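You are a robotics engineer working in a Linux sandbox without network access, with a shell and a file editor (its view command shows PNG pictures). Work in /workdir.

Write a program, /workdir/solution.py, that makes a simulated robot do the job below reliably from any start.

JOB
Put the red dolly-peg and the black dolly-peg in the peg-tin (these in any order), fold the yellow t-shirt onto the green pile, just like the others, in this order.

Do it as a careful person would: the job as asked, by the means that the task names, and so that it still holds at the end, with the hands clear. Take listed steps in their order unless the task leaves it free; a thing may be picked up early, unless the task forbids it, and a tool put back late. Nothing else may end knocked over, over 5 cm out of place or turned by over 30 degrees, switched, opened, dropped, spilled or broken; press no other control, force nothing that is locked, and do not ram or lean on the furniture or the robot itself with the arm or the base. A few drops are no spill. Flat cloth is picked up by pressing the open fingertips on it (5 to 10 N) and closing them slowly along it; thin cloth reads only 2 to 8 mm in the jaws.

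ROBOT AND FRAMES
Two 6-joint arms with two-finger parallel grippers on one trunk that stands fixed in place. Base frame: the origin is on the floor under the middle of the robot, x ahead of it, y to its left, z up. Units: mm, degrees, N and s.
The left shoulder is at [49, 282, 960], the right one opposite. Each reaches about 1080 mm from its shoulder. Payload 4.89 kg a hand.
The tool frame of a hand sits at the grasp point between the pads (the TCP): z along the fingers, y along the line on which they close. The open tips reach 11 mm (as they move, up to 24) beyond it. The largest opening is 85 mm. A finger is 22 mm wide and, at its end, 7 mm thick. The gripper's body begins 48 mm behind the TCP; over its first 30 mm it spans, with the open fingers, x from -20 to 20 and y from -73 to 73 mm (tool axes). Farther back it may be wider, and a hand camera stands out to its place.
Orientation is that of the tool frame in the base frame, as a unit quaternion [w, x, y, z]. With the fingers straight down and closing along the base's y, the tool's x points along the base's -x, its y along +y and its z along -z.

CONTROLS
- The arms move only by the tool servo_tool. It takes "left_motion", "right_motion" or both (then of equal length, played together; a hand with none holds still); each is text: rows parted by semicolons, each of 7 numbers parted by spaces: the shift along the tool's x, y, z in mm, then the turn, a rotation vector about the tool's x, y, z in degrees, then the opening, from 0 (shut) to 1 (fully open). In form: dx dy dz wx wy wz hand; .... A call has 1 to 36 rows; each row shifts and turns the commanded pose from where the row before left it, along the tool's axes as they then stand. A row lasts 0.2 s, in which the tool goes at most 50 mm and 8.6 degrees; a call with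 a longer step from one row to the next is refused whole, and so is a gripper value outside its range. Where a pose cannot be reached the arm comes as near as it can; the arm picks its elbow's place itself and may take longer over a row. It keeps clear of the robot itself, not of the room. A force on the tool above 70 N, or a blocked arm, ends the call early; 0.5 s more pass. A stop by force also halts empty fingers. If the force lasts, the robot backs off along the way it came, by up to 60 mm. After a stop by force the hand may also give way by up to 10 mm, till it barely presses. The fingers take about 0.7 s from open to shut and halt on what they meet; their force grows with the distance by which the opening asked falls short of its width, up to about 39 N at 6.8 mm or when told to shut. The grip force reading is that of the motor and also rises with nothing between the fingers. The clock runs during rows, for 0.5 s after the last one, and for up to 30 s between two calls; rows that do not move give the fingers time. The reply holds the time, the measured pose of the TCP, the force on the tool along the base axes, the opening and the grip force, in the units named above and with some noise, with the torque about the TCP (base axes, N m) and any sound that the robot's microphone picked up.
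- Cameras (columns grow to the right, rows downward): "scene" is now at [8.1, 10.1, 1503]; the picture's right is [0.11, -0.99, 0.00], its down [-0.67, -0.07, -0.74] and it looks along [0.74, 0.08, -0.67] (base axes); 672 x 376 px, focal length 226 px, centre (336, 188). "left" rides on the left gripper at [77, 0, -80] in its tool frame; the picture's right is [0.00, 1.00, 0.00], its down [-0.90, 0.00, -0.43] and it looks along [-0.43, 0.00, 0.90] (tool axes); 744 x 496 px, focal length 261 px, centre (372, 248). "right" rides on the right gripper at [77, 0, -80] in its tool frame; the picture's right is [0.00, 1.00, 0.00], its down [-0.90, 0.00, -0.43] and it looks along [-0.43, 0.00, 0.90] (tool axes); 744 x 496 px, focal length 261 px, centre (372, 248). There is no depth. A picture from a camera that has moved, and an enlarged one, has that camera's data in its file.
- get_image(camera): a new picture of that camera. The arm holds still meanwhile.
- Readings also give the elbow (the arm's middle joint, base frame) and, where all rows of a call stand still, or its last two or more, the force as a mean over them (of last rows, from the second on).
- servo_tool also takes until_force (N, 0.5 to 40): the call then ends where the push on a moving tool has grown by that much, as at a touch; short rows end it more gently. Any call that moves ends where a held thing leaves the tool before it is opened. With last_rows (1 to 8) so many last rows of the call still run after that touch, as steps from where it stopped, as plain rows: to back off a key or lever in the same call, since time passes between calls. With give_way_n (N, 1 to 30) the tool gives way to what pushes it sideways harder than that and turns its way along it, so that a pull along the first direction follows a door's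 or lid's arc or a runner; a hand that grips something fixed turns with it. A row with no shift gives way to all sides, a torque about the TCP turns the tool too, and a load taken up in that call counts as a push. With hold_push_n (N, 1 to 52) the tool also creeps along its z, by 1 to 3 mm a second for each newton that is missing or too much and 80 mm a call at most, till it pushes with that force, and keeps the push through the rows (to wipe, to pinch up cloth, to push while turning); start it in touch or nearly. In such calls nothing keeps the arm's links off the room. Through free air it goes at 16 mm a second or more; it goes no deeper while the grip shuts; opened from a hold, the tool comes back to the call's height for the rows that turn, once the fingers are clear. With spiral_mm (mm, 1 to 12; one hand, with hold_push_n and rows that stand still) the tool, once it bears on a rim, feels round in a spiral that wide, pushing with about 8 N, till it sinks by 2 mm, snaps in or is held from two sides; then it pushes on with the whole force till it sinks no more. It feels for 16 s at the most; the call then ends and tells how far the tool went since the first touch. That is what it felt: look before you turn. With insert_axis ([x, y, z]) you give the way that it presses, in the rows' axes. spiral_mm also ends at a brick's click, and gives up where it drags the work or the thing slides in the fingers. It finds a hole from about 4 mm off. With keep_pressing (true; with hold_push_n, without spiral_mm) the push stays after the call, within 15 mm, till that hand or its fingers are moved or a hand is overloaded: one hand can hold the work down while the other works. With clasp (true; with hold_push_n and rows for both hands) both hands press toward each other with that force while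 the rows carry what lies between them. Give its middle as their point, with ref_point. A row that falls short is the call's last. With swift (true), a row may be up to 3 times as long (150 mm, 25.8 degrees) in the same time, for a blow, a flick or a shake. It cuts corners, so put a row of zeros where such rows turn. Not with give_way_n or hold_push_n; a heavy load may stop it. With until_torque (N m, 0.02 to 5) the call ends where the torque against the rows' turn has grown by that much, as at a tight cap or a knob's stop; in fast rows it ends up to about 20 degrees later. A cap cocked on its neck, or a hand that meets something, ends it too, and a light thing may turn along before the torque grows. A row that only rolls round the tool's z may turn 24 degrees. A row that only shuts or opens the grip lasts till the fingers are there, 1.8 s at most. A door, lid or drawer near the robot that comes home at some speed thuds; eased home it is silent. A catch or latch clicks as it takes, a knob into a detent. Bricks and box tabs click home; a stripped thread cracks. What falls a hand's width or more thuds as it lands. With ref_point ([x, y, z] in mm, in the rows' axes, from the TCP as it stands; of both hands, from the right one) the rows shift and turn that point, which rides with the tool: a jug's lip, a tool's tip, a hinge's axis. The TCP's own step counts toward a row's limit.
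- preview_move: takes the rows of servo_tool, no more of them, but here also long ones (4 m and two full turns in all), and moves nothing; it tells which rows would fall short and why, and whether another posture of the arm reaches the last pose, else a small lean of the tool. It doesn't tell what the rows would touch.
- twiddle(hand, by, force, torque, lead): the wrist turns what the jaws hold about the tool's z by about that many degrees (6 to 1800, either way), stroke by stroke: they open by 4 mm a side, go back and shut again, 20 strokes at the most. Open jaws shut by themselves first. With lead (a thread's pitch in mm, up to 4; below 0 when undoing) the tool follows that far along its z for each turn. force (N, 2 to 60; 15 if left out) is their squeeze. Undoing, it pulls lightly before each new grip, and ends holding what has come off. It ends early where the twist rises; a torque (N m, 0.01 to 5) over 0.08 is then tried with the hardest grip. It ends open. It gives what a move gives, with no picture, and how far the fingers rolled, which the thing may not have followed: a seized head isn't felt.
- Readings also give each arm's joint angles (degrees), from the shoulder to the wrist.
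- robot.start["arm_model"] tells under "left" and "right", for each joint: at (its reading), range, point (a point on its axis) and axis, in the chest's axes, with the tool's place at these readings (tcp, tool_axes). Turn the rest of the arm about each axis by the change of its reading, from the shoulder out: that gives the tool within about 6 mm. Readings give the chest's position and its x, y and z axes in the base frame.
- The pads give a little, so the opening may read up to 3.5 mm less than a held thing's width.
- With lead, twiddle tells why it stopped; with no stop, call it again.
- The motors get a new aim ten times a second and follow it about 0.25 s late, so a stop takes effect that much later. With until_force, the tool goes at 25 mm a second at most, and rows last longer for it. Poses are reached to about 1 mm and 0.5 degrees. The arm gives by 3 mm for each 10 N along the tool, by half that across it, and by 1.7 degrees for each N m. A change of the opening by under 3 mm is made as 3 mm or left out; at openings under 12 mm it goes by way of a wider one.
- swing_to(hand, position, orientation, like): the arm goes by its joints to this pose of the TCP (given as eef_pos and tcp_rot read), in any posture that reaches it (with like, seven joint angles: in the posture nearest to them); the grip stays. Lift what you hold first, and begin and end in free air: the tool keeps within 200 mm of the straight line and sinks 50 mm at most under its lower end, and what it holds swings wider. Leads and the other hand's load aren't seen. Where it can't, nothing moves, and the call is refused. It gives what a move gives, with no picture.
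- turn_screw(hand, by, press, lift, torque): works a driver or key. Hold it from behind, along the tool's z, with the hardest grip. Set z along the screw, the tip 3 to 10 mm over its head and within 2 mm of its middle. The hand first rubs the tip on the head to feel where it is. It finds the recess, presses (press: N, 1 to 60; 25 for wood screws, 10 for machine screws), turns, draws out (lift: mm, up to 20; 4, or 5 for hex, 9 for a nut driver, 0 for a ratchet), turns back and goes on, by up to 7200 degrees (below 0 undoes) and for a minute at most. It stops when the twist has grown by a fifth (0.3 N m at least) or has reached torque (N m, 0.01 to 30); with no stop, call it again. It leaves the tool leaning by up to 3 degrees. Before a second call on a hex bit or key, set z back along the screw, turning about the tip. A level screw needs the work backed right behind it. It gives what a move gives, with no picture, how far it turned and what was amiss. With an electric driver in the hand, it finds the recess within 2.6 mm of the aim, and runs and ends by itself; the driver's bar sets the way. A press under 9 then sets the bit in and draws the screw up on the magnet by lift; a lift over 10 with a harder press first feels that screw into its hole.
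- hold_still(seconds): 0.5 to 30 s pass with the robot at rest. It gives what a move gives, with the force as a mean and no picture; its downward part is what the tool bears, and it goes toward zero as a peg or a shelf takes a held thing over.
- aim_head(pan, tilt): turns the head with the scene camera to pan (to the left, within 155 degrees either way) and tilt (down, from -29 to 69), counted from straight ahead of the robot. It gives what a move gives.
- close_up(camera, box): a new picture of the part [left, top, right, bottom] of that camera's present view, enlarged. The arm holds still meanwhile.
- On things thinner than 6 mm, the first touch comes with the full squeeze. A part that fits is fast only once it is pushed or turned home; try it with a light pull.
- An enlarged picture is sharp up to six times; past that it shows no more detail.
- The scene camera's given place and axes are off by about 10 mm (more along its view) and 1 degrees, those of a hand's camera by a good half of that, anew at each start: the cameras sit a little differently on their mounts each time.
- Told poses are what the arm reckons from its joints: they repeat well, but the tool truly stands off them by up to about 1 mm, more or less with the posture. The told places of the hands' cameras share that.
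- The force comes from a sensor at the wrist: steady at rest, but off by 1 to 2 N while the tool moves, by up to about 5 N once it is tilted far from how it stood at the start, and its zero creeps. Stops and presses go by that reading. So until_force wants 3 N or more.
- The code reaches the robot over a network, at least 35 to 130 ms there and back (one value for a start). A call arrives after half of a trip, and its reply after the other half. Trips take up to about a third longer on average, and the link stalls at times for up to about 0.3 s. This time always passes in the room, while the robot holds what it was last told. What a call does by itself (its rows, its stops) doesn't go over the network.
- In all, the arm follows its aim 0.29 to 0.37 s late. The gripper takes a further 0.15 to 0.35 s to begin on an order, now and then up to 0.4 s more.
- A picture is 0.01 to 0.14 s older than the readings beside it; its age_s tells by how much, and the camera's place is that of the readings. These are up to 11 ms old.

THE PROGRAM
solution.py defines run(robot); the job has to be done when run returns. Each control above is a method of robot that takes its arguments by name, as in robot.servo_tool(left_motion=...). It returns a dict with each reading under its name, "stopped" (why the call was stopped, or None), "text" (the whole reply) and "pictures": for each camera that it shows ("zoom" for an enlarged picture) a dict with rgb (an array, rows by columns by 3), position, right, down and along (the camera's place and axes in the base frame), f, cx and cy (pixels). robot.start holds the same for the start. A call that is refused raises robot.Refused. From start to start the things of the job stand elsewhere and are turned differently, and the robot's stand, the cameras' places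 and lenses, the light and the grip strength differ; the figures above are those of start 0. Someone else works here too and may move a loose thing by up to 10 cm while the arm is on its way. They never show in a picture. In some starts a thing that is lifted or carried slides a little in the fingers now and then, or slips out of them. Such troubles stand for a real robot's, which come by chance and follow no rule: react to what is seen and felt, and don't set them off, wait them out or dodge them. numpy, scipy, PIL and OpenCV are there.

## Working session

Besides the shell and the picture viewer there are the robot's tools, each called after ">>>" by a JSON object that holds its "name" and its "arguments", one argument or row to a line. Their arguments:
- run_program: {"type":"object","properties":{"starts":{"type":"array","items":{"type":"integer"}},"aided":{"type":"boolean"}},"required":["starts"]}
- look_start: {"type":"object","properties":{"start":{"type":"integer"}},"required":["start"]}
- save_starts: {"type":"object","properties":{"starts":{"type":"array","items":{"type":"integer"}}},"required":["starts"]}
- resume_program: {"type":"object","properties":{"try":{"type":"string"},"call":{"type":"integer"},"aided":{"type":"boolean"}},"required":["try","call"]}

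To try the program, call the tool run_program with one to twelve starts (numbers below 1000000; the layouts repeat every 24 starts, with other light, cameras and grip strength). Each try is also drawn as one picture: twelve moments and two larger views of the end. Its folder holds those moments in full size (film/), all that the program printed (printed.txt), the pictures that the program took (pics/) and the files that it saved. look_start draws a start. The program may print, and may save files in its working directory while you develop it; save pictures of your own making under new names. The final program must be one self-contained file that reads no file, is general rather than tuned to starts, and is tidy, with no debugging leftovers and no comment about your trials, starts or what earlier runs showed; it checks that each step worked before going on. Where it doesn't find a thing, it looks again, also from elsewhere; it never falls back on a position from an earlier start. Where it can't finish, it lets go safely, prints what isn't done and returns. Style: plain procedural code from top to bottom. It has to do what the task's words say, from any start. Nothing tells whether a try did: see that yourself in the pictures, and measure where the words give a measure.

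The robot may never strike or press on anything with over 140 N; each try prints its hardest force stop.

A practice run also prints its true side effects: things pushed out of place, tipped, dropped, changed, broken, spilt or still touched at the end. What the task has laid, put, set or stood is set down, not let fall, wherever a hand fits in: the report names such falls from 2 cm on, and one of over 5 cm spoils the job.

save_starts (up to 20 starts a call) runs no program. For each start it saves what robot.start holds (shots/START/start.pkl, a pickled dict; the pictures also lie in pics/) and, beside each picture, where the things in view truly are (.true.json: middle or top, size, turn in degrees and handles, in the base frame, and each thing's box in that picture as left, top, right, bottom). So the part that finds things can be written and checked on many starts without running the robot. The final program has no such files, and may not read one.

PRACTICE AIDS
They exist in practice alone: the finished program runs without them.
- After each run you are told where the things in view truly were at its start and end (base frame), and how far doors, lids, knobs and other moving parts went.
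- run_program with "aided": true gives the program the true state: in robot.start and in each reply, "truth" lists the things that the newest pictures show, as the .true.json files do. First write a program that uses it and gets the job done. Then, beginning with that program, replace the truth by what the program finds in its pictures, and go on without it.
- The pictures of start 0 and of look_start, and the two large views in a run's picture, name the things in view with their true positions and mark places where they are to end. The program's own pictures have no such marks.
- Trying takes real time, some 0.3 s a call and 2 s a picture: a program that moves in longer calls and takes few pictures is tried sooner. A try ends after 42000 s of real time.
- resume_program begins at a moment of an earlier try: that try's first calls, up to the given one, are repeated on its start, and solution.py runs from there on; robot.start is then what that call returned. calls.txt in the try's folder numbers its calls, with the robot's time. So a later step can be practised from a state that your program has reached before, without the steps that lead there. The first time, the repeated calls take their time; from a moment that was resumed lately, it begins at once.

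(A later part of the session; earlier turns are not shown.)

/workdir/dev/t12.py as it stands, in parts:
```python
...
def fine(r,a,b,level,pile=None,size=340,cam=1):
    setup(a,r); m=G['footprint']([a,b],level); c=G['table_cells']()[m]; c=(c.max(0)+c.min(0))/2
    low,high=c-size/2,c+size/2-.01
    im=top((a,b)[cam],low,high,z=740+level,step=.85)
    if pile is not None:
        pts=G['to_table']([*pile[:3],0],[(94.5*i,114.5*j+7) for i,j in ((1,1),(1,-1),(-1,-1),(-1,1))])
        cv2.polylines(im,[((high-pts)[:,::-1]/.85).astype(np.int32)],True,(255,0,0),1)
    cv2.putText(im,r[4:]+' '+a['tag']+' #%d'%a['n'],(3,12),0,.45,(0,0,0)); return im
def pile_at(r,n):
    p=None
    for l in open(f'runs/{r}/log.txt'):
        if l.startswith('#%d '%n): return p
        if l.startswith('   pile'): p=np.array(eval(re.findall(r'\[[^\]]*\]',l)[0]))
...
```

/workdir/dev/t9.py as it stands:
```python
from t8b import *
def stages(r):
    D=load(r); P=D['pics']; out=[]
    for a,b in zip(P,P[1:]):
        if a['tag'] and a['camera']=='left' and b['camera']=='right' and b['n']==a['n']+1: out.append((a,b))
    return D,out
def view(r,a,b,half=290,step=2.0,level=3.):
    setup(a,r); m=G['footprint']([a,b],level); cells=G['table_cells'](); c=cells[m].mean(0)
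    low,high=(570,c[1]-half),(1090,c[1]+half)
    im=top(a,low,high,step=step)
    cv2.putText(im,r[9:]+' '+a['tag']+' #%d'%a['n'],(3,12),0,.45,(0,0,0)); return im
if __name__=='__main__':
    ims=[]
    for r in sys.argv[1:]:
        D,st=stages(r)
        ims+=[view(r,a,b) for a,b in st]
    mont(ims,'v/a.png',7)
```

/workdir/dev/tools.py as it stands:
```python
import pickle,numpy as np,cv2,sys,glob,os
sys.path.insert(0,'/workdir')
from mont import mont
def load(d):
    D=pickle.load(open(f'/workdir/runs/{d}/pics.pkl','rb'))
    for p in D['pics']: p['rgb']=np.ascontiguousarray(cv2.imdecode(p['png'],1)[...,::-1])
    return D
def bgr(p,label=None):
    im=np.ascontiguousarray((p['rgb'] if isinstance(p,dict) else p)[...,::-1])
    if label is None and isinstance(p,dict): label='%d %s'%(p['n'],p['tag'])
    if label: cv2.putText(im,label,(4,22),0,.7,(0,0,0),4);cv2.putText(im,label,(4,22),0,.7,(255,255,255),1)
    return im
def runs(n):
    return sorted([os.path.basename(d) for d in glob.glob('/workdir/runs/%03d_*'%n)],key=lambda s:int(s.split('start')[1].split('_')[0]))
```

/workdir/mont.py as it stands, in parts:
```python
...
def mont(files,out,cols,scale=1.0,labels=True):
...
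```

View /workdir/v/a1.png

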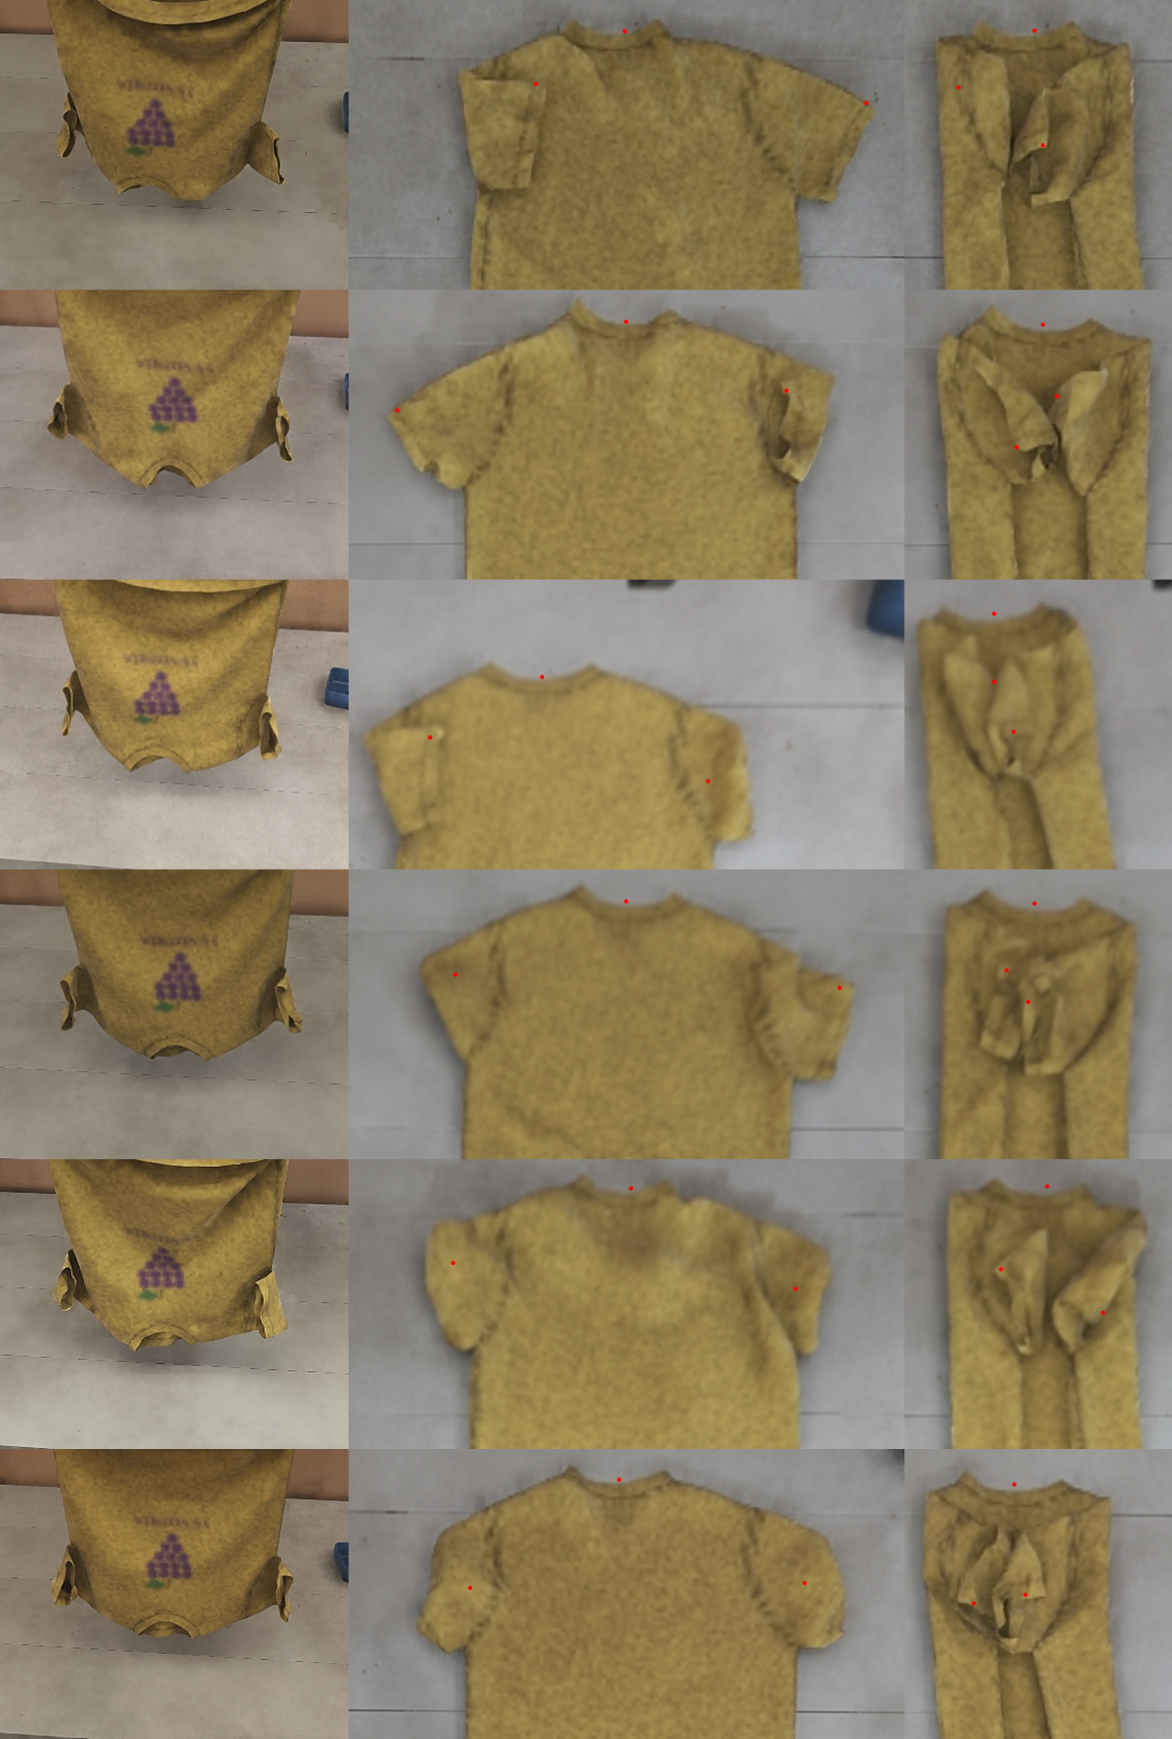

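View /workdir/v/a2.png

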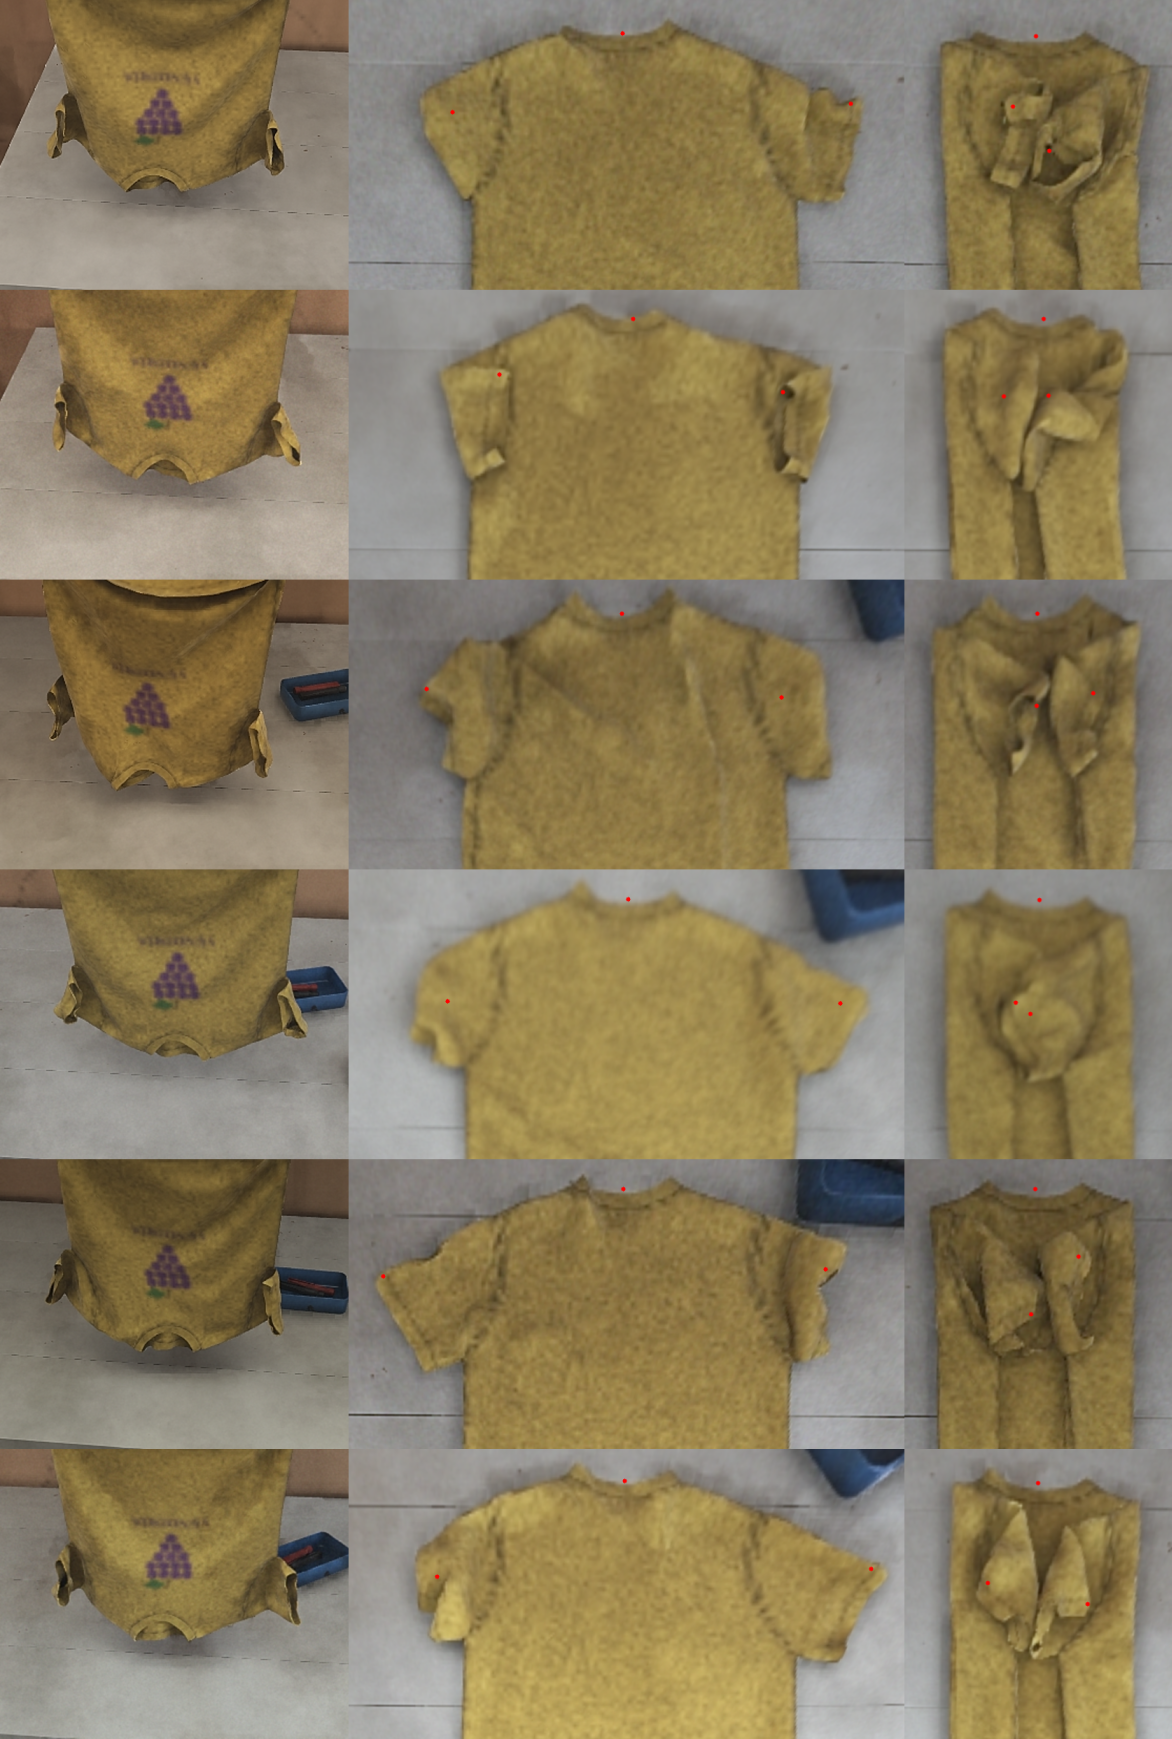

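```bash
cd /workdir && tail -22 runs/013_start0/solution.py | cut -c1-260; grep -n "^P = " -A6 runs/013_start0/solution.py | cut -c1-220; cat dev/t13.py; cat dev/pinches.py
```

```text
        tag('fetch'); fetch_pile(packet[1] - 250)
        tag('transfer'); relay(plan_relaying(packet, place_on_pile(packet), True, 'side')[1])
    elif P['mode'] == 'V':
        tag('turn'); goal = np.array([S['edges'][0] + 150, 20.0, 90.0, 0.0])
        relay(plan_relaying(packet, goal, False)[1]); packet = look_packet(goal[1] + 110, 90.0)
        tag('fetch'); fetch_pile(packet[1] - 190)
        tag('transfer'); relay(plan_relaying(packet, place_on_pile(packet), True)[1])
    packet = look_packet(S['pile'][1], S['pile'][2], S['pile'][5] + 2); pile = np.array([*S['pile'][:3], 0])
    say('final', to_shirt(pile, packet[:2]), packet[2] - pile[2], packet[4:]); print('at', to_shirt(pile, packet[:2]).round(), round(packet[2] - pile[2]))
    take('scene', [above(S['pile'][:2] + (x, y), 40.0) for x in (-170, 170) for y in (-170, 170)])
    tag('home'); print(slide_pile(S['home'], 20.0, True), (S['pile'] - S['home'])[:3].round())
    travel({hand: parked(hand) for hand in HANDS}); take('scene', [above(S['pile'][:2] + (x, y), 40.0) for x in (-170, 170) for y in (-170, 170)])
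VARIANTS = {0: dict(mode='X'),
 1: dict(mode='V', squeeze=1.0),
 9: dict(mode='S', squeeze=3.0),
 5: dict(mode='X', spread=True, squeeze=1.0, grab_in=6.0, grab_open=36.0),
 3: dict(mode='V', spread=True, squeeze=3.0, grab_in=5.0, grab_open=34.0, grab_end=20.0),
 10: dict(mode='S', grab_open=34.0),
 13: dict(mode='V', grab_in=18.0, grab_open=56.0, end_lean=65.0, taut=6.0),
 19: dict(mode='X', end_lean=30.0, taut=6.0),
 20: dict(mode='V', taut=6.0, over=30.0, grab_end=34.0, end_lean=30.0),
 22: dict(mode='X', spread=True, grab_in=18.0, grab_open=56.0)}
1040:P = dict(opening=30.0, hem_open=33.0, hem_inset=26.0, squeeze=False, spread=False, relax=8.0, side_half=97.0, length=226.0,
1041-         mode="V", grab_in=12.0, grab_open=44.0, grab_end=26.0, end_lean=50.0, taut=2.0, over=55.0, lead=30.0, shoulder=90.0)
1042-
1043-
1044-def tips_at(spot, height, rotation, opening):
1045-    """The tool pose whose lowest point stands at a height, with the fingertips over a spot."""
1046-    position = above(spot, 0.0) - tip_reach(opening) * rotation[..., 2]
from t9 import *
for r in (runs(int(sys.argv[1])) if sys.argv[1].isdigit() else sys.argv[1:]):
    D,st=stages(r); out=[]
    for a,b in st:
        t=[t for t in b['truth'] or [] if 'yellow' in t['name']]
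        if t and a['tag'] not in('room','fetch','heap','tips','sleeves'): out.append('%s %d/%d'%(a['tag'],t[0]['centre'][2]-740,t[0]['top_z']-740))
    print(r,out)
print(t)
import re,sys,glob
sys.path.insert(0,'dev')
from tools import runs
for n in map(int,sys.argv[1:]):
  for r in runs(n):
    L=open(f'runs/{r}/log.txt').read().split('\n'); tag=''; state={'l':None,'r':None}; out=[]
    for l in L:
        if l.startswith('   =='): tag=l.split()[1]
        if not tag or not l.startswith('#'): continue
        for h,z,fz,w,g in re.findall(r' ([lr]) \[[^\]]*, ([\d.]+)\] F\[[^\]]*, ([-\d.]+)\] w([\d.]+) g(\d+)',l):
            w=float(w)
            if w<20 and int(g)>0:
                if state[h] is None: state[h]=[f'{tag[:4]}.{h} F{float(fz):.0f}']
                state[h].append(f'{w}/{g}')
            elif state[h]:
                s=state[h]; out.append(' '.join(s[:2]+s[2:][-1:])+(' SLIP' if s[-1].startswith('0.0') else '')); state[h]=None
    print(r,' | '.join(out))
```

```bash
cd /workdir && cat > dev/t16.py <<'EOF'
from t12 import *
ims=[]
for r in sys.argv[1:]:
    D,st=stages(r)
    h=[s for s in st if s[0]['tag'] in('half',)] or [s for s in st if s[0]['tag'] in('side-1',)]
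    t=[s for s in st if s[0]['tag']=='transfer'] or st
    ims.append(cv2.resize(fine(r,*h[-1],12.),(300,300),interpolation=cv2.INTER_AREA))
    ims.append(cv2.resize(fine(r,*t[-1],52.,pile_at(r,t[-1][0]['n'])),(300,300),interpolation=cv2.INTER_AREA))
    p=[p for p in D['pics'] if p['camera']=='scene'][-1]; ims.append(cv2.resize(bgr(p,'')[:,148:524],(300,300),interpolation=cv2.INTER_AREA))
mont(ims,'v/a.png',6)
EOF
python3 dev/t16.py $(ls runs | grep ^013)
```

```text
(no output)
```

View /workdir/v/a.png

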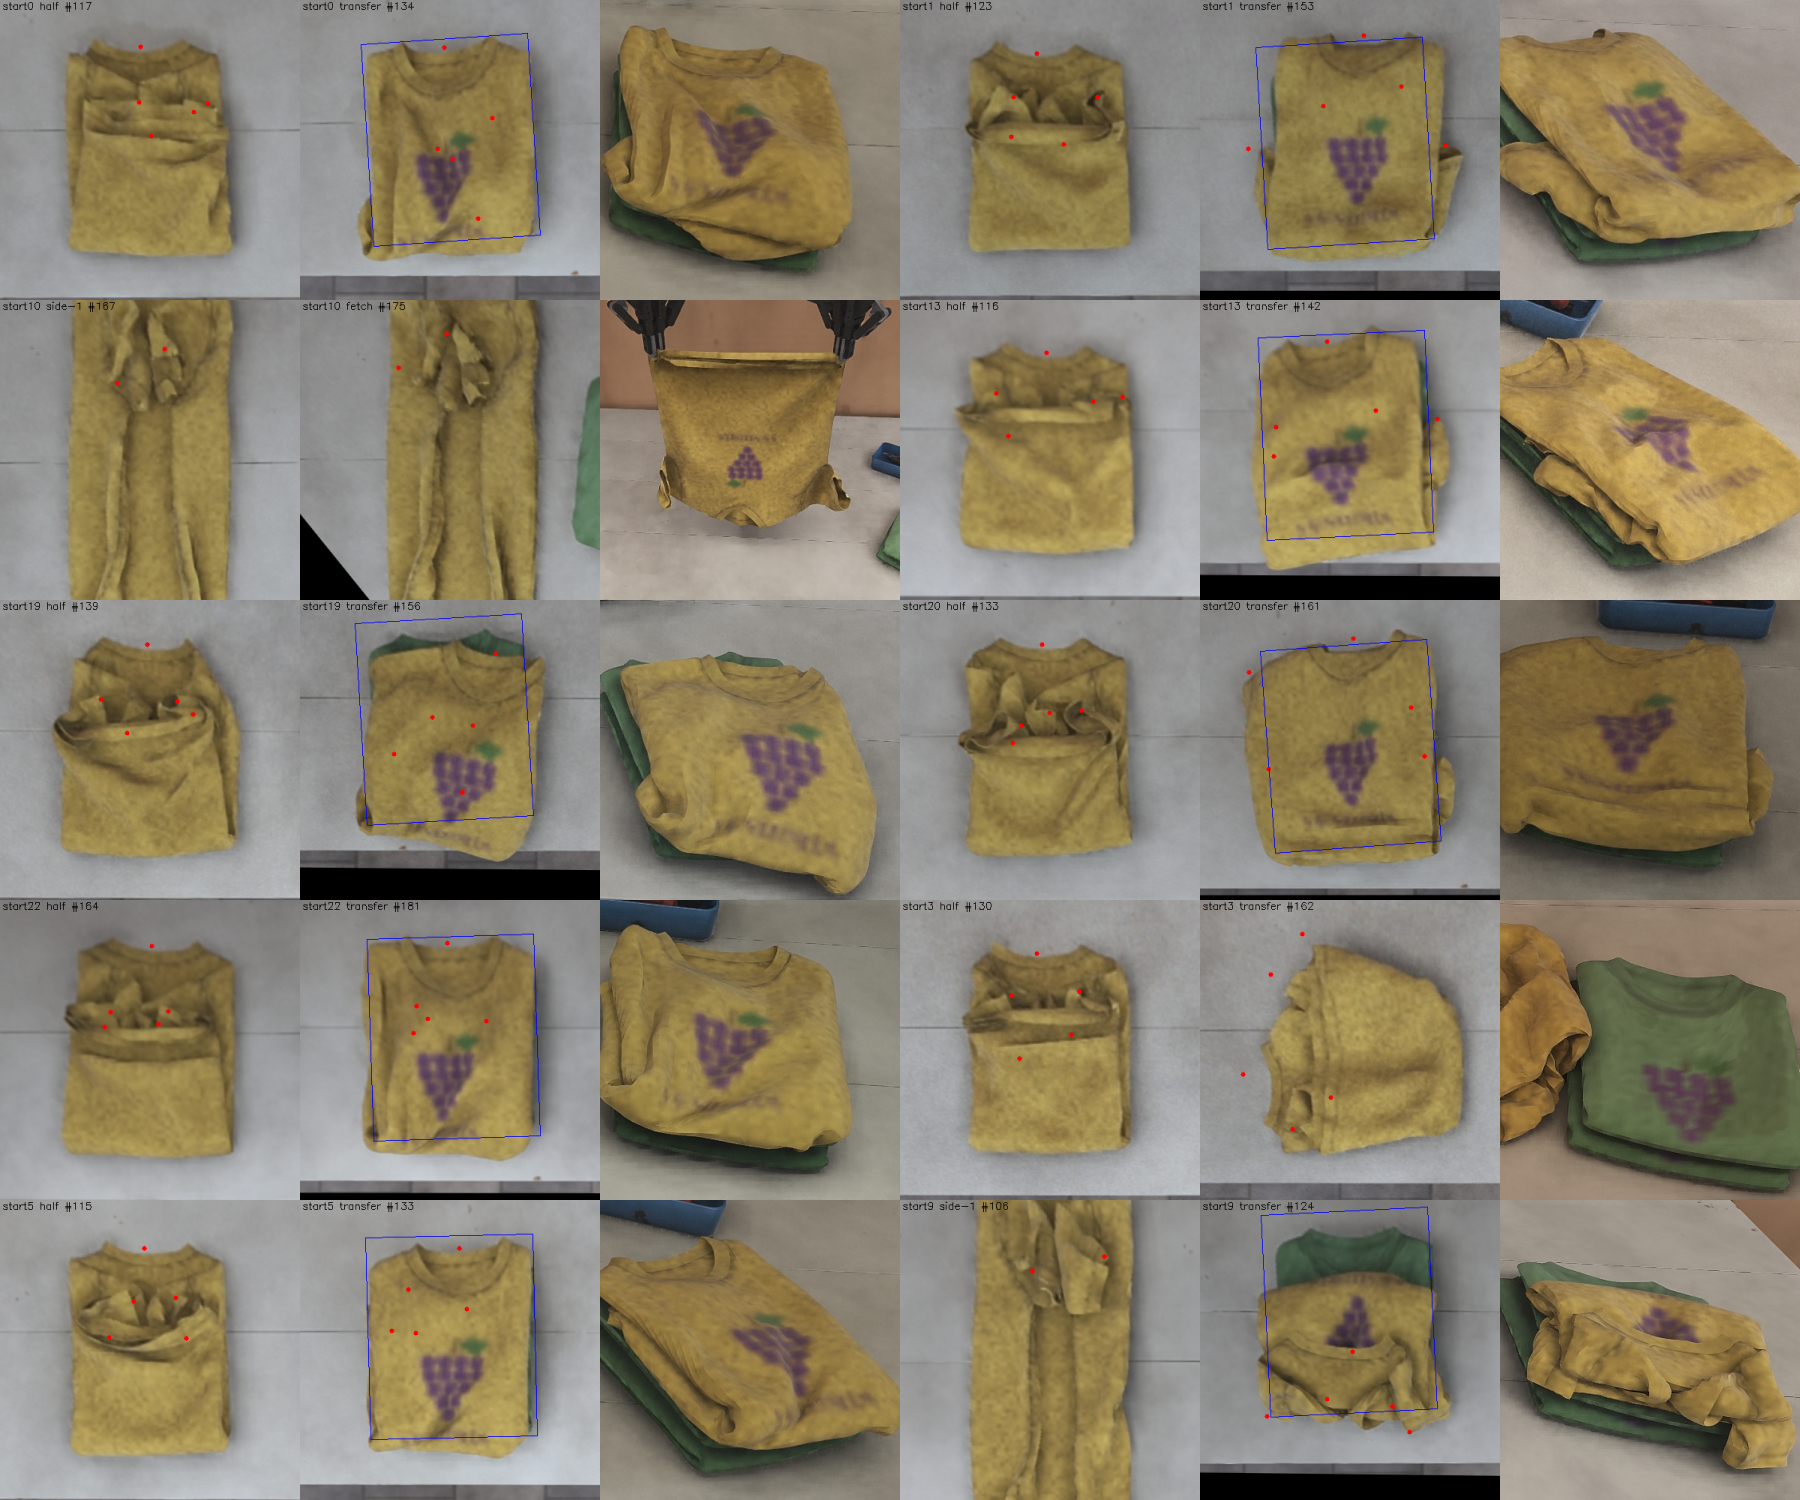

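```bash
cd /workdir && python3 dev/t13.py 14 | cut -c1-220; python3 dev/pinches.py 14 | cut -c1-700 | sed 's/.*hem\.l/hem.l/' | head -12; grep -n "def hand_shape" -A22 src/c_pegs.py
```

```text
014_start0 ['hem 4/27', 'side1 6/33', 'side-1 8/35', 'half 13/49', 'transfer 57/89', 'home 57/89', 'home 57/87']
014_start1 ['hem 5/28', 'side1 6/31', 'side-1 8/50', 'half 14/42', 'transfer 62/88', 'home 62/88', 'home 61/87']
014_start2 ['hem 5/30', 'side1 6/57', 'side-1 9/44', 'half 14/43', 'transfer 64/115', 'home 64/115', 'home 64/115']
014_start5 ['hem 5/28', 'side1 6/36', 'side-1 7/52', 'half 13/39', 'transfer 48/90', 'home 48/90', 'home 44/88', 'home 44/88']
014_start6 ['hem 6/32', 'side1 7/39', 'side-1 9/68', 'half 14/46', 'transfer 60/88', 'home 60/88', 'home 59/86', 'home 59/86', 'home 59/86']
014_start7 ['hem 4/26', 'side1 6/30', 'side-1 8/35', 'half 13/41', 'transfer 66/114', 'home 66/114', 'home 65/113', 'home 65/113']
014_start9 ['hem 4/27', 'side1 5/33', 'side-1 8/42', 'half 12/38', 'transfer 63/105', 'home 63/105', 'home 62/105']
014_start13 ['hem 5/33', 'side1 7/35', 'side-1 9/45', 'half 14/45', 'transfer 62/96', 'home 62/96', 'home 62/95']
014_start16 ['hem 6/50', 'side1 6/40', 'side-1 8/45', 'half 13/35', 'transfer 13/35', 'transfer 13/35', 'home 13/35', 'home 13/35']
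014_start19 ['hem 5/26', 'side1 6/27', 'side-1 7/31', 'half 12/41', 'transfer 67/115', 'home 67/115', 'home 67/115']
014_start22 ['hem 4/40', 'side1 6/40', 'side-1 8/39', 'half 13/43', 'transfer 59/89', 'home 59/89', 'home 59/89', 'home 59/88']
014_start23 ['hem 4/30', 'side1 6/38', 'side-1 8/36', 'half 12/35', 'transfer 55/100', 'home 55/100', 'home 55/99']
[{'name': 'yellow harvest t-shirt', 'centre': [715.0, -270.0, 795.0], 'corners': [[659.0, -349.0, 777.0], [860.0, -310.0, 781.0], [784.0, -111.0, 786.0], [606.0, -202.0, 742.0]], 'top_z': 839.0, 'own_corners': [[813.0, -
hem.l F7 3.6/14 2.8/39 | hem.r F5 2.5/10 1.7/39 | side.l F7 4.8/8 3.1/38 | side.r F5 2.5/39 | side.l F5 3.9/5 2.8/39 | side.r F5 2.8/6 2.5/39 | half.l F3 3.1/6 2.5/39 | half.r F4 3.6/8 2.8/38 | tran.l F9 3.9/13 3.1/39 | tran.r F11 3.9/39
hem.l F4 3.6/6 2.6/26 | hem.r F4 2.6/6 2.3/26 | side.l F6 5.0/5 3.3/26 | side.r F7 4.3/5 3.3/26 | side.l F7 5.6/5 3.6/26 | side.r F7 5.3/4 3.3/25 | half.l F4 2.3/26 | half.r F2 4.3/26 | tran.l F8 2.6/26 | tran.r F3 5.0/8 3.6/26
hem.l F7 3.6/9 2.8/40 | hem.r F7 3.2/6 2.0/40 | slee.l F9 4.0/40 4.0/40 | slee.r F4 4.4/10 3.6/40 | side.l F6 4.8/7 3.6/40 | side.r F5 4.8/9 3.2/40 | side.l F1 0.0/30 SLIP | side.r F0 0.0/32 SLIP | side.l F6 5.6/7 4.0/40 | side.r F8 4.4/6 2.8/40 | side.l F0 0.0/30 SLIP | side.r F-2 0.0/32 SLIP | half.l F6 6.4/23 | half.r F7 4.8/6 2.8/40 | half.l F0 0.0/32 SLIP | half.r F1 0.0/32 SLIP | tran.l F8 4.8/8 3.2/39 | tran.r F10 4.4/6 3.2/40
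hem.l F7 3.9/8 3.1/38 | hem.r F3 3.1/39 3.1/39 | side.l F6 5.9/9 4.5/39 | side.r F4 2.5/39 | side.l F10 4.5/7 2.8/38 | side.r F1 3.1/39 | half.l F3 3.6/8 2.8/39 | half.r F2 3.9/15 | tran.l F8 3.1/39 | tran.r F7 4.8/8 3.1/39
hem.l F7 4.0/6 3.1/27 | hem.r F6 3.1/4 1.9/27 | side.l F5 4.3/26 | side.r F6 4.3/27 | side.l F6 4.0/8 3.1/27 | side.r F6 4.0/27 | half.l F4 3.1/27 | half.r F4 4.0/6 3.1/27 | tran.l F8 3.7/27 | tran.r F11 4.0/4 2.5/27
hem.l F9 3.9/7 3.7/22 | hem.r F6 2.8/3 2.1/23 | side.l F6 3.9/3 2.3/24 | side.r F5 4.4/7 3.2/23 | side.l F-2 0.0/18 SLIP | side.r F1 0.0/17 SLIP | side.l F7 4.4/5 3.2/23 | side.r F10 4.4/6 2.8/23 | side.l F2 0.0/18 SLIP | side.r F-0 0.0/18 SLIP | half.l F6 3.2/23 | half.r F6 3.9/7 3.2/23 | half.l F2 0.0/18 SLIP | half.r F-0 0.0/18 SLIP | tran.l F7 3.9/23 | tran.r F13 4.8/5 2.3/23
hem.l F9 4.4/6 3.7/22 | hem.r F5 3.2/2 2.1/22 | side.l F7 3.2/22 | side.r F8 4.4/3 2.8/22 | side.l F9 3.7/8 2.8/21 | side.r F4 2.8/5 2.3/22 | half.l F6 3.2/22 | half.r F4 3.2/22 | tran.l F11 5.5/5 2.3/22 | tran.r F9 3.9/3 2.1/22
hem.l F4 3.7/9 3.0/35 | hem.r F4 4.4/4 3.3/35 | side.l F5 4.4/11 3.7/34 | side.r F7 3.7/35 | side.l F-0 0.0/28 SLIP | side.r F1 0.0/28 SLIP | side.l F6 4.1/10 3.7/35 | side.r F9 4.4/10 3.3/35 | side.l F-0 0.0/27 SLIP | side.r F-0 0.0/28 SLIP | half.l F3 3.7/35 | half.r F5 3.7/9 3.0/35 | half.l F-0 0.0/28 SLIP | half.r F1 0.0/28 SLIP | tran.r F11 0.0/8 SLIP | tran.l F10 4.4/12 | tran.r F13 4.4/8 1.5/26
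hem.l F5 3.9/8 3.1/24 | hem.r F8 2.8/6 1.7/25 | side.l F6 5.6/5 3.9/25 | side.r F10 4.8/8 3.6/25 | side.l F7 3.9/10 3.1/25 | side.r F9 4.5/6 3.1/24 | half.l F5 3.9/25 | half.r F5 3.6/25 | half.l F-2 0.0/20 SLIP | half.r F-2 0.0/20 SLIP
hem.l F7 4.1/9 3.3/32 | hem.r F4 5.5/7 4.1/29 | side.l F7 5.2/6 4.1/32 | side.r F10 5.2/8 3.7/32 | side.l F-1 0.0/24 SLIP | side.r F0 0.0/26 SLIP | side.l F5 3.3/10 2.2/32 | side.r F4 3.3/7 3.0/32 | side.l F1 0.0/24 SLIP | side.r F-0 0.0/26 SLIP | half.l F5 4.1/32 | half.r F6 4.8/5 3.0/32 | half.l F-1 0.0/26 SLIP | half.r F-0 0.0/25 SLIP | tran.l F9 4.8/8 2.2/32 | tran.r F11 4.4/7 1.9/32
hem.l F7 4.0/5 2.9/41 | hem.r F4 2.9/40 2.9/41 | side.l F5 2.3/9 2.0/41 | side.r F3 3.2/41 | side.l F11 4.3/6 3.2/41 | side.r F5 4.3/8 3.6/41 | half.l F4 2.3/41 | half.r F5 3.2/5 2.3/41 | tran.l F13 5.2/7 3.2/41 | tran.r F7 4.9/10 3.6/41
hem.l F4 4.3/6 3.5/24 | hem.r F3 3.5/24 3.5/24 | side.l F3 3.9/9 3.5/24 | side.r F2 3.9/3 2.3/24 | side.l F6 4.7/7 3.9/24 | side.r F3 4.7/3 3.5/24 | half.l F5 4.3/24 | half.r F3 4.7/7 3.5/24 | tran.l F10 4.7/8 3.5/24 | tran.r F7 2.7/23
177:def hand_shape(opening):
178-    """Points on the outside of a gripper, in its tool frame."""
179-    half = opening / 2
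180-    sections = np.array([(tip_reach(opening), 11, half + 7), (-12, 11, half + 14), (-27, 14, half + 32), (-48, 20, 58),
181-                         (-66, 20, 69), (-90, 38, 69)])
182-    levels = np.arange(sections[0, 0], -91, -9.0)
183-    thick, wide = (np.interp(-levels, -sections[:, 0], sections[:, k]) for k in (1, 2))
184-    points = [(a * min(t, 20 if abs(b) == 1 else 40), b * w, z) for z, t, w in zip(levels, thick, wide)
185-              for a in (-1, 1) for b in (-1, -0.5, 0.5, 1)]
186-    points += [(x, y, z) for x in (62, 95) for y in (-16, 16) for z in (-68, -110)]
187-    points += [(-68, y, z) for y in (-22, 22) for z in (-92, -135)]
188-    return np.array(points, float)
189-
190-
191-def box_distance(box, points):
192-    """How far points lie outside a box's outline; below zero inside it."""
193-    ahead = direction(box[2])
194-    local = np.abs((points[..., :2] - box[:2]) @ np.stack([ahead, leftward(ahead)], 1)) - (box[3:5] / 2 - 12.0)
195-    return np.linalg.norm(np.maximum(local, 0), axis=-1) + np.minimum(local.max(-1), 0) - 12.0
196-
197-
198-def tin_clearance(points):
199-    """The least gap that each set of points keeps to the tin's floor and wall and to the pile."""
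```

```bash
cd /workdir && cat dev/t8b.py | head -40; sed -n 1,60p dev/cloth.py | cut -c1-200
```

```text
import sys; sys.path.insert(0,'dev')
from tools import *
G={}; exec(''.join(open(f).read() for f in sorted(glob.glob('src/*.py'))),G); S=G['S']
def setup(p,r=None):
    S.update(mount=p['mount'],white=p['white'],table=740.0)
    if r:
        l=[l for l in open(f'runs/{r}/log.txt') if 'edges' in l][0]
        import re; v=[np.array(eval(x)) for x in re.findall(r'\[[^\]]*\]',l)[:3]]; S.update(edges=tuple(v[0]),tin=v[1],pile=v[2])
def top(p,low,high,z=743.,step=1.0,truth=True):
    cells=G['grid'](low,high,step); im=np.clip(G['from_above'](p,p['rgb'],cells,z)*150/S['white'].get(p['camera'],np.array([165,155,140.])),0,255).astype(np.uint8)[::-1,::-1,::-1].copy()
    t=[t for t in p['truth'] or [] if 'yellow' in t['name']]
    if t and truth:
        for c in t[0]['own_corners']+[t[0]['neck']]: cv2.circle(im,(int((high[1]-c[1])/step),int((high[0]-c[0])/step)),3,(0,0,255),-1)
    return im
if __name__=='__main__':
    ims=[]
    for r in ('008_start3','008_start5','008_start13'):
        D=load(r); ps=[p for p in D['pics'] if p['camera']!='scene'][-2:]
        for p in ps: setup(p); ims.append(top(p,(580,-270),(1100,290)))
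        p=[p for p in D['pics'] if p['tag'].startswith('hold') and p['camera']=='left'][-1]; ims.append(bgr(p)[:,92:652])
    mont(ims,'v/a.png',3)
"""A rough position-based model of the shirt (mm, s; z = 0 is the table top)."""
import numpy as np, cv2
from scipy.spatial import Delaunay, cKDTree
from jit import Jit
HALF = [(158, 0), (158, 270), (205, 245), (250, 330), (140, 400), (52, 438), (22, 425)]
def outline(half=HALF):
    h = np.array(half, float); return np.vstack([h, (h * (-1, 1))[::-1]])
def mesh(step, seed=0):
    O = outline(); pts = []
    for a, b in zip(O, np.roll(O, -1, 0)):
        n = max(1, round(np.linalg.norm(b - a) / step)); pts += [a + (b - a) * k / n for k in range(n)]
    Of = O.astype(np.float32); rng = np.random.default_rng(seed)
    n = round(316 / step); su = 316 / n
    for u in (np.arange(-20, 40) * su - 158):
        for v in np.arange(0, 440, 270 / round(270 / step)):
            if cv2.pointPolygonTest(Of, (u, v), True) > .55 * step: pts.append(np.array([u, v]) + rng.normal(size=2) * .02)
    U = np.array(pts); T = Delaunay(U).simplices
    ar = lambda T: np.abs(np.linalg.det(U[T[:, 1:]] - U[T[:, :1]])) / 2
    T = T[ar(T) > 10]; T = T[[cv2.pointPolygonTest(Of, tuple(U[t].mean(0)), True) > 0 for t in T]]
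    return U, T.astype(np.int64), ar(T)
def find_pairs():
    I[4] += 1
    for k in range(I[1]):
        n = PR[k, 0] * NT + PR[k, 1]; SG[n] = PS[k]; ST[n] = I[4]
    for k in range(I[3]):
        n = QR[k, 0] * NE + QR[k, 1]; EG[n] = QS[k]; ET[n] = I[4]
    n = 0
    for t in range(NT):
        a = X[T[t, 0]]; b = X[T[t, 1]]; c = X[T[t, 2]]
        m = (a + b + c) / 3.0; r = TR[t] + MARGIN; r = r * r
        q = cross(b - a, c - a); q = q / sqrt(dot(q, q) + 1e-9)
        for i in range(N):
            d = X[i] - m
            if dot(d, d) < r:
                h = dot(d, q)
                if abs(h) < MARGIN and n < 39999:
                    e = U[i] - TC[t]
                    if i != T[t, 0] and i != T[t, 1] and i != T[t, 2]:
                        e = X[i] - a; f = cross(b - a, c - a); qq = 1.0 / (dot(f, f) + 1e-9); u = dot(cross(e, c - a), f) * qq; v = dot(cross(b - a, e), f) * qq
                        if min(min(u, v), 1.0 - u - v) > -0.4:
                            PR[n, 0] = i; PR[n, 1] = t; PS[n] = h / (abs(h) + 1e-12); j = i * NT + t
                            if ST[j] == I[4]:
                                PS[n] = SG[j]
                            if FREE[i] + FREE[T[t, 0]] * FREE[T[t, 1]] * FREE[T[t, 2]] != 2:
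                                n += 1
    I[1] = n
    n = 0
    for k in range(NE):
        EM[k] = (X[E[k, 0]] + X[E[k, 1]]) * 0.5
    for k in range(NE):
        m = EM[k]; a = X[E[k, 0]]; b = X[E[k, 1]] - a; r = EL[k] * 0.5 + MARGIN * 0.5
        for j in range(k):
            d = EM[j] - m; h = r + EL[j] * 0.5
            if dot(d, d) < h * h:
                e = EC[j] - EC[k]
                if E[j, 0] != E[k, 0] and E[j, 0] != E[k, 1] and E[j, 1] != E[k, 0] and E[j, 1] != E[k, 1]:
                    c = X[E[j, 0]]; f = X[E[j, 1]] - c; q = cross(b, f); qq = dot(q, q)
                    if qq > 500.0:
                        d = c - a; h = dot(d, q) / sqrt(qq)
                        if abs(h) < MARGIN * 0.7 and n < 39999:
```

```bash
cd /workdir && python3 dev/pinches.py 13 | sed 's/ .*side\.[lr] F[^|]*|/ /' | cut -c1-420; for k in 0 22 13; do grep -A4 "   relay" runs/013_start$k/log.txt | cut -c1-240; done
```

```text
013_start0  half.l F6 3.9/39 | half.r F4 3.1/39 | tran.l F10 5.9/29 5.3/27 | tran.r F6 5.9/7 5.6/6
013_start1  half.l F6 5.6/5 3.3/25 | half.r F5 4.3/25 | turn.l F10 7.3/15 5.9/12 | turn.r F11 7.9/14 6.3/9 | tran.l F11 5.9/14 5.0/26 | tran.r F6 5.0/26 4.3/26
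013_start3  half.l F7 4.1/5 2.4/21 | half.r F6 6.5/11 6.0/14 | turn.l F10 4.3/21 3.6/20 | turn.r F14 7.7/5 2.4/5 | tran.l F4 0.0/17 SLIP | tran.l F3 0.0/16 SLIP | tran.r F1 3.1/5 2.4/21
013_start5  half.l F6 4.5/39 | half.r F3 4.8/10 3.6/39 | tran.l F11 4.5/39 3.9/39 | tran.r F5 4.5/12 3.6/39
013_start9  tran.l F3 7.6/7 6.9/7 | tran.r F4 7.6/4 6.9/7
013_start10  side.r F6 4.3/24
013_start13  half.l F6 3.3/35 | half.r F5 5.5/25 | turn.l F9 7.8/30 6.7/28 | turn.r F11 7.8/28 6.7/26 | tran.l F4 7.8/31 6.7/28 | tran.r F8 6.7/28 6.3/27
013_start19  half.l F7 2.2/8 | half.r F3 4.8/32 | tran.l F12 4.8/32 4.1/32 | tran.r F10 3.0/6 1.9/4
013_start20  half.l F7 2.7/4 | half.r F8 3.5/30 | turn.l F11 7.3/28 6.8/25 | turn.r F12 8.1/22 5.9/16 | turn.r F4 3.5/30 | tran.l F11 3.5/30 3.2/30 | tran.r F8 6.8/21 6.5/20
013_start22  half.l F6 4.0/8 | half.r F3 4.3/42 | tran.l F7 6.5/29 5.9/27 | tran.r F5 5.9/20 5.9/20
   relay [640.0, -6.2, 3.7, 0.0, 238.0, 175.4] [622.6, -277.8, 3.7, 0.0] -0.0 195.5 {'left': ([671.0, -80.0], 4, 26), 'right': ([821.0, -70.0], 4, 0)}
#127 t=247.2 real 11 rows 7 {'swift': True} l [662.5, -78.9, 835.7] F[0.6, -0.2, 0.1] w44.5 g0 r [818.7, -72.9, 832.6] F[0.0, 0.1, 0.3] w43.7 g0 
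#128 t=252.0 real 157 rows 14  l [662.1, -79.5, 773.1] F[-0.5, -0.3, 9.8] w5.9 g29 r [819.2, -73.0, 767.9] F[0.3, 1.5, 6.1] w5.9 g7 
#129 t=257.1 real 201 rows 21  l [641.3, -406.6, 992.5] F[1.5, 0.0, -0.2] w5.3 g27 r [808.6, -406.6, 987.0] F[0.2, 1.1, 0.8] w5.6 g6 
#130 close_up scene {'centre': [719, -382, 880], 'top_z': 1000, 'own_corners': [[733, -356, 893], [658, -308, 792], [738, -256, 785], [765, -374, 849]], 'lies_open': 0.22, 'neck': [865, -395, 892]}
   relay [691.8, -7.0, -1.9, 0.0, 235.7, 179.5] [682.3, -275.4, 1.9, 0.0] 3.8 207.0 {'left': ([715.0, -80.0], -2, 36), 'right': ([863.0, -84.0], -2, 6)}
#174 t=358.6 real 10 rows 7 {'swift': True} l [707.2, -79.3, 834.6] F[0.5, 0.9, 1.1] w55.3 g0 r [860.4, -86.6, 831.7] F[-0.1, -0.5, 0.3] w55.6 g0 
#175 t=363.4 real 150 rows 14  l [705.8, -80.4, 772.6] F[1.2, 0.6, 7.4] w6.5 g29 r [860.7, -86.9, 769.4] F[-2.0, 0.1, 5.4] w5.9 g20 
#176 t=369.3 real 260 rows 21  l [696.4, -406.6, 990.7] F[2.1, 1.4, -0.1] w5.9 g27 r [860.0, -411.5, 985.5] F[-0.9, -0.7, -0.8] w5.9 g20 
#177 close_up scene {'centre': [785, -380, 889], 'top_z': 1002, 'own_corners': [[845, -393, 931], [828, -310, 788], [807, -232, 790], [833, -393, 918]], 'lies_open': 0.23, 'neck': [918, -401, 891]}
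   relay [642.3, -8.0, 0.2, 0.0, 228.5, 182.3] [740.0, 20.0, 90.0, 0.0] 89.8 177.1 {'right': ([661.0, -73.0], 90, 42), 'left': ([660.0, 57.0], -90, 0)}
#118 t=216.5 real 15 rows 7 {'swift': True} l [660.7, 66.5, 834.8] F[-0.5, -0.6, 0.0] w55.9 g0 r [662.2, -74.9, 831.4] F[0.2, -0.1, 0.2] w55.5 g0 
#119 t=221.0 real 234 rows 14  l [662.7, 68.7, 773.4] F[1.1, -1.7, 8.7] w7.8 g30 r [663.8, -74.8, 771.6] F[2.3, 0.1, 10.8] w7.8 g28 
#120 t=226.3 real 314 rows 23  l [659.4, 301.4, 1035.7] F[2.2, -1.0, 1.0] w6.7 g28 r [800.2, 286.9, 1041.2] F[-4.2, -0.7, 0.6] w6.7 g26 
#121 close_up scene {'centre': [752, 302, 940], 'top_z': 1049, 'own_corners': [[844, 315, 890], [676, 309, 863], [691, 321, 887], [854, 303, 880]], 'lies_open': 0.1, 'neck': [760, 280, 810]}
--
   relay [741.4, 6.5, 89.3, 0.0, 245.1, 202.9] [611.3, -204.3, 2.7, 0.0] 93.4 189.7 {'left': ([817.0, 23.0], -1, 26), 'right': ([666.0, 25.0], -1, 4)}
#135 t=259.3 real 11 rows 11 {'swift': True} l [821.7, 25.7, 834.2] F[0.3, -0.7, -0.9] w55.9 g0 r [664.8, 23.9, 833.1] F[-0.4, -0.1, 0.6] w55.5 g0 
#136 t=264.2 real 185 rows 14  l [822.9, 25.7, 770.8] F[-1.6, -0.3, 3.5] w7.8 g31 r [665.0, 24.2, 771.6] F[0.0, 1.2, 7.9] w6.7 g28 
#137 t=269.9 real 226 rows 25  l [895.6, -99.8, 1057.2] F[0.3, -6.5, -0.9] w6.7 g28 r [910.2, -276.1, 1054.3] F[-0.8, 6.7, 1.1] w6.3 g27 
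#138 close_up scene {'centre': [905, -189, 954], 'top_z': 1068, 'own_corners': [[883, -119, 911], [890, -275, 878], [873, -232, 880], [888, -116, 892]], 'lies_open': 0.1, 'neck': [925, -165, 817]}
```

```bash
cd /workdir && ls runs/014_start5/film runs/014_start5/pics | head -40; python3 - <<'EOF'
import cv2
im=cv2.imread('/workdir/runs/014_start0/film.png'); print(im.shape)
EOF
```

```text
runs/014_start5/film:
00_0s.png
01_15s.png
02_36s.png
03_56s.png
04_78s.png
05_100s.png
06_122s.png
07_146s.png
08_175s.png
09_219s.png
10_266s.png
11_312s.png

runs/014_start5/pics:
000_left.json
000_left.png
000_right.json
000_right.png
000_scene.json
000_scene.png
003_scene.json
003_scene.png
004_zoom.json
004_zoom.png
007_left.json
007_left.png
008_right.json
008_right.png
012_left.json
012_left.png
013_right.json
013_right.png
016_left.json
016_left.png
017_right.json
017_right.png
021_left.json
021_left.png
022_right.json
(1000, 1280, 3)
```

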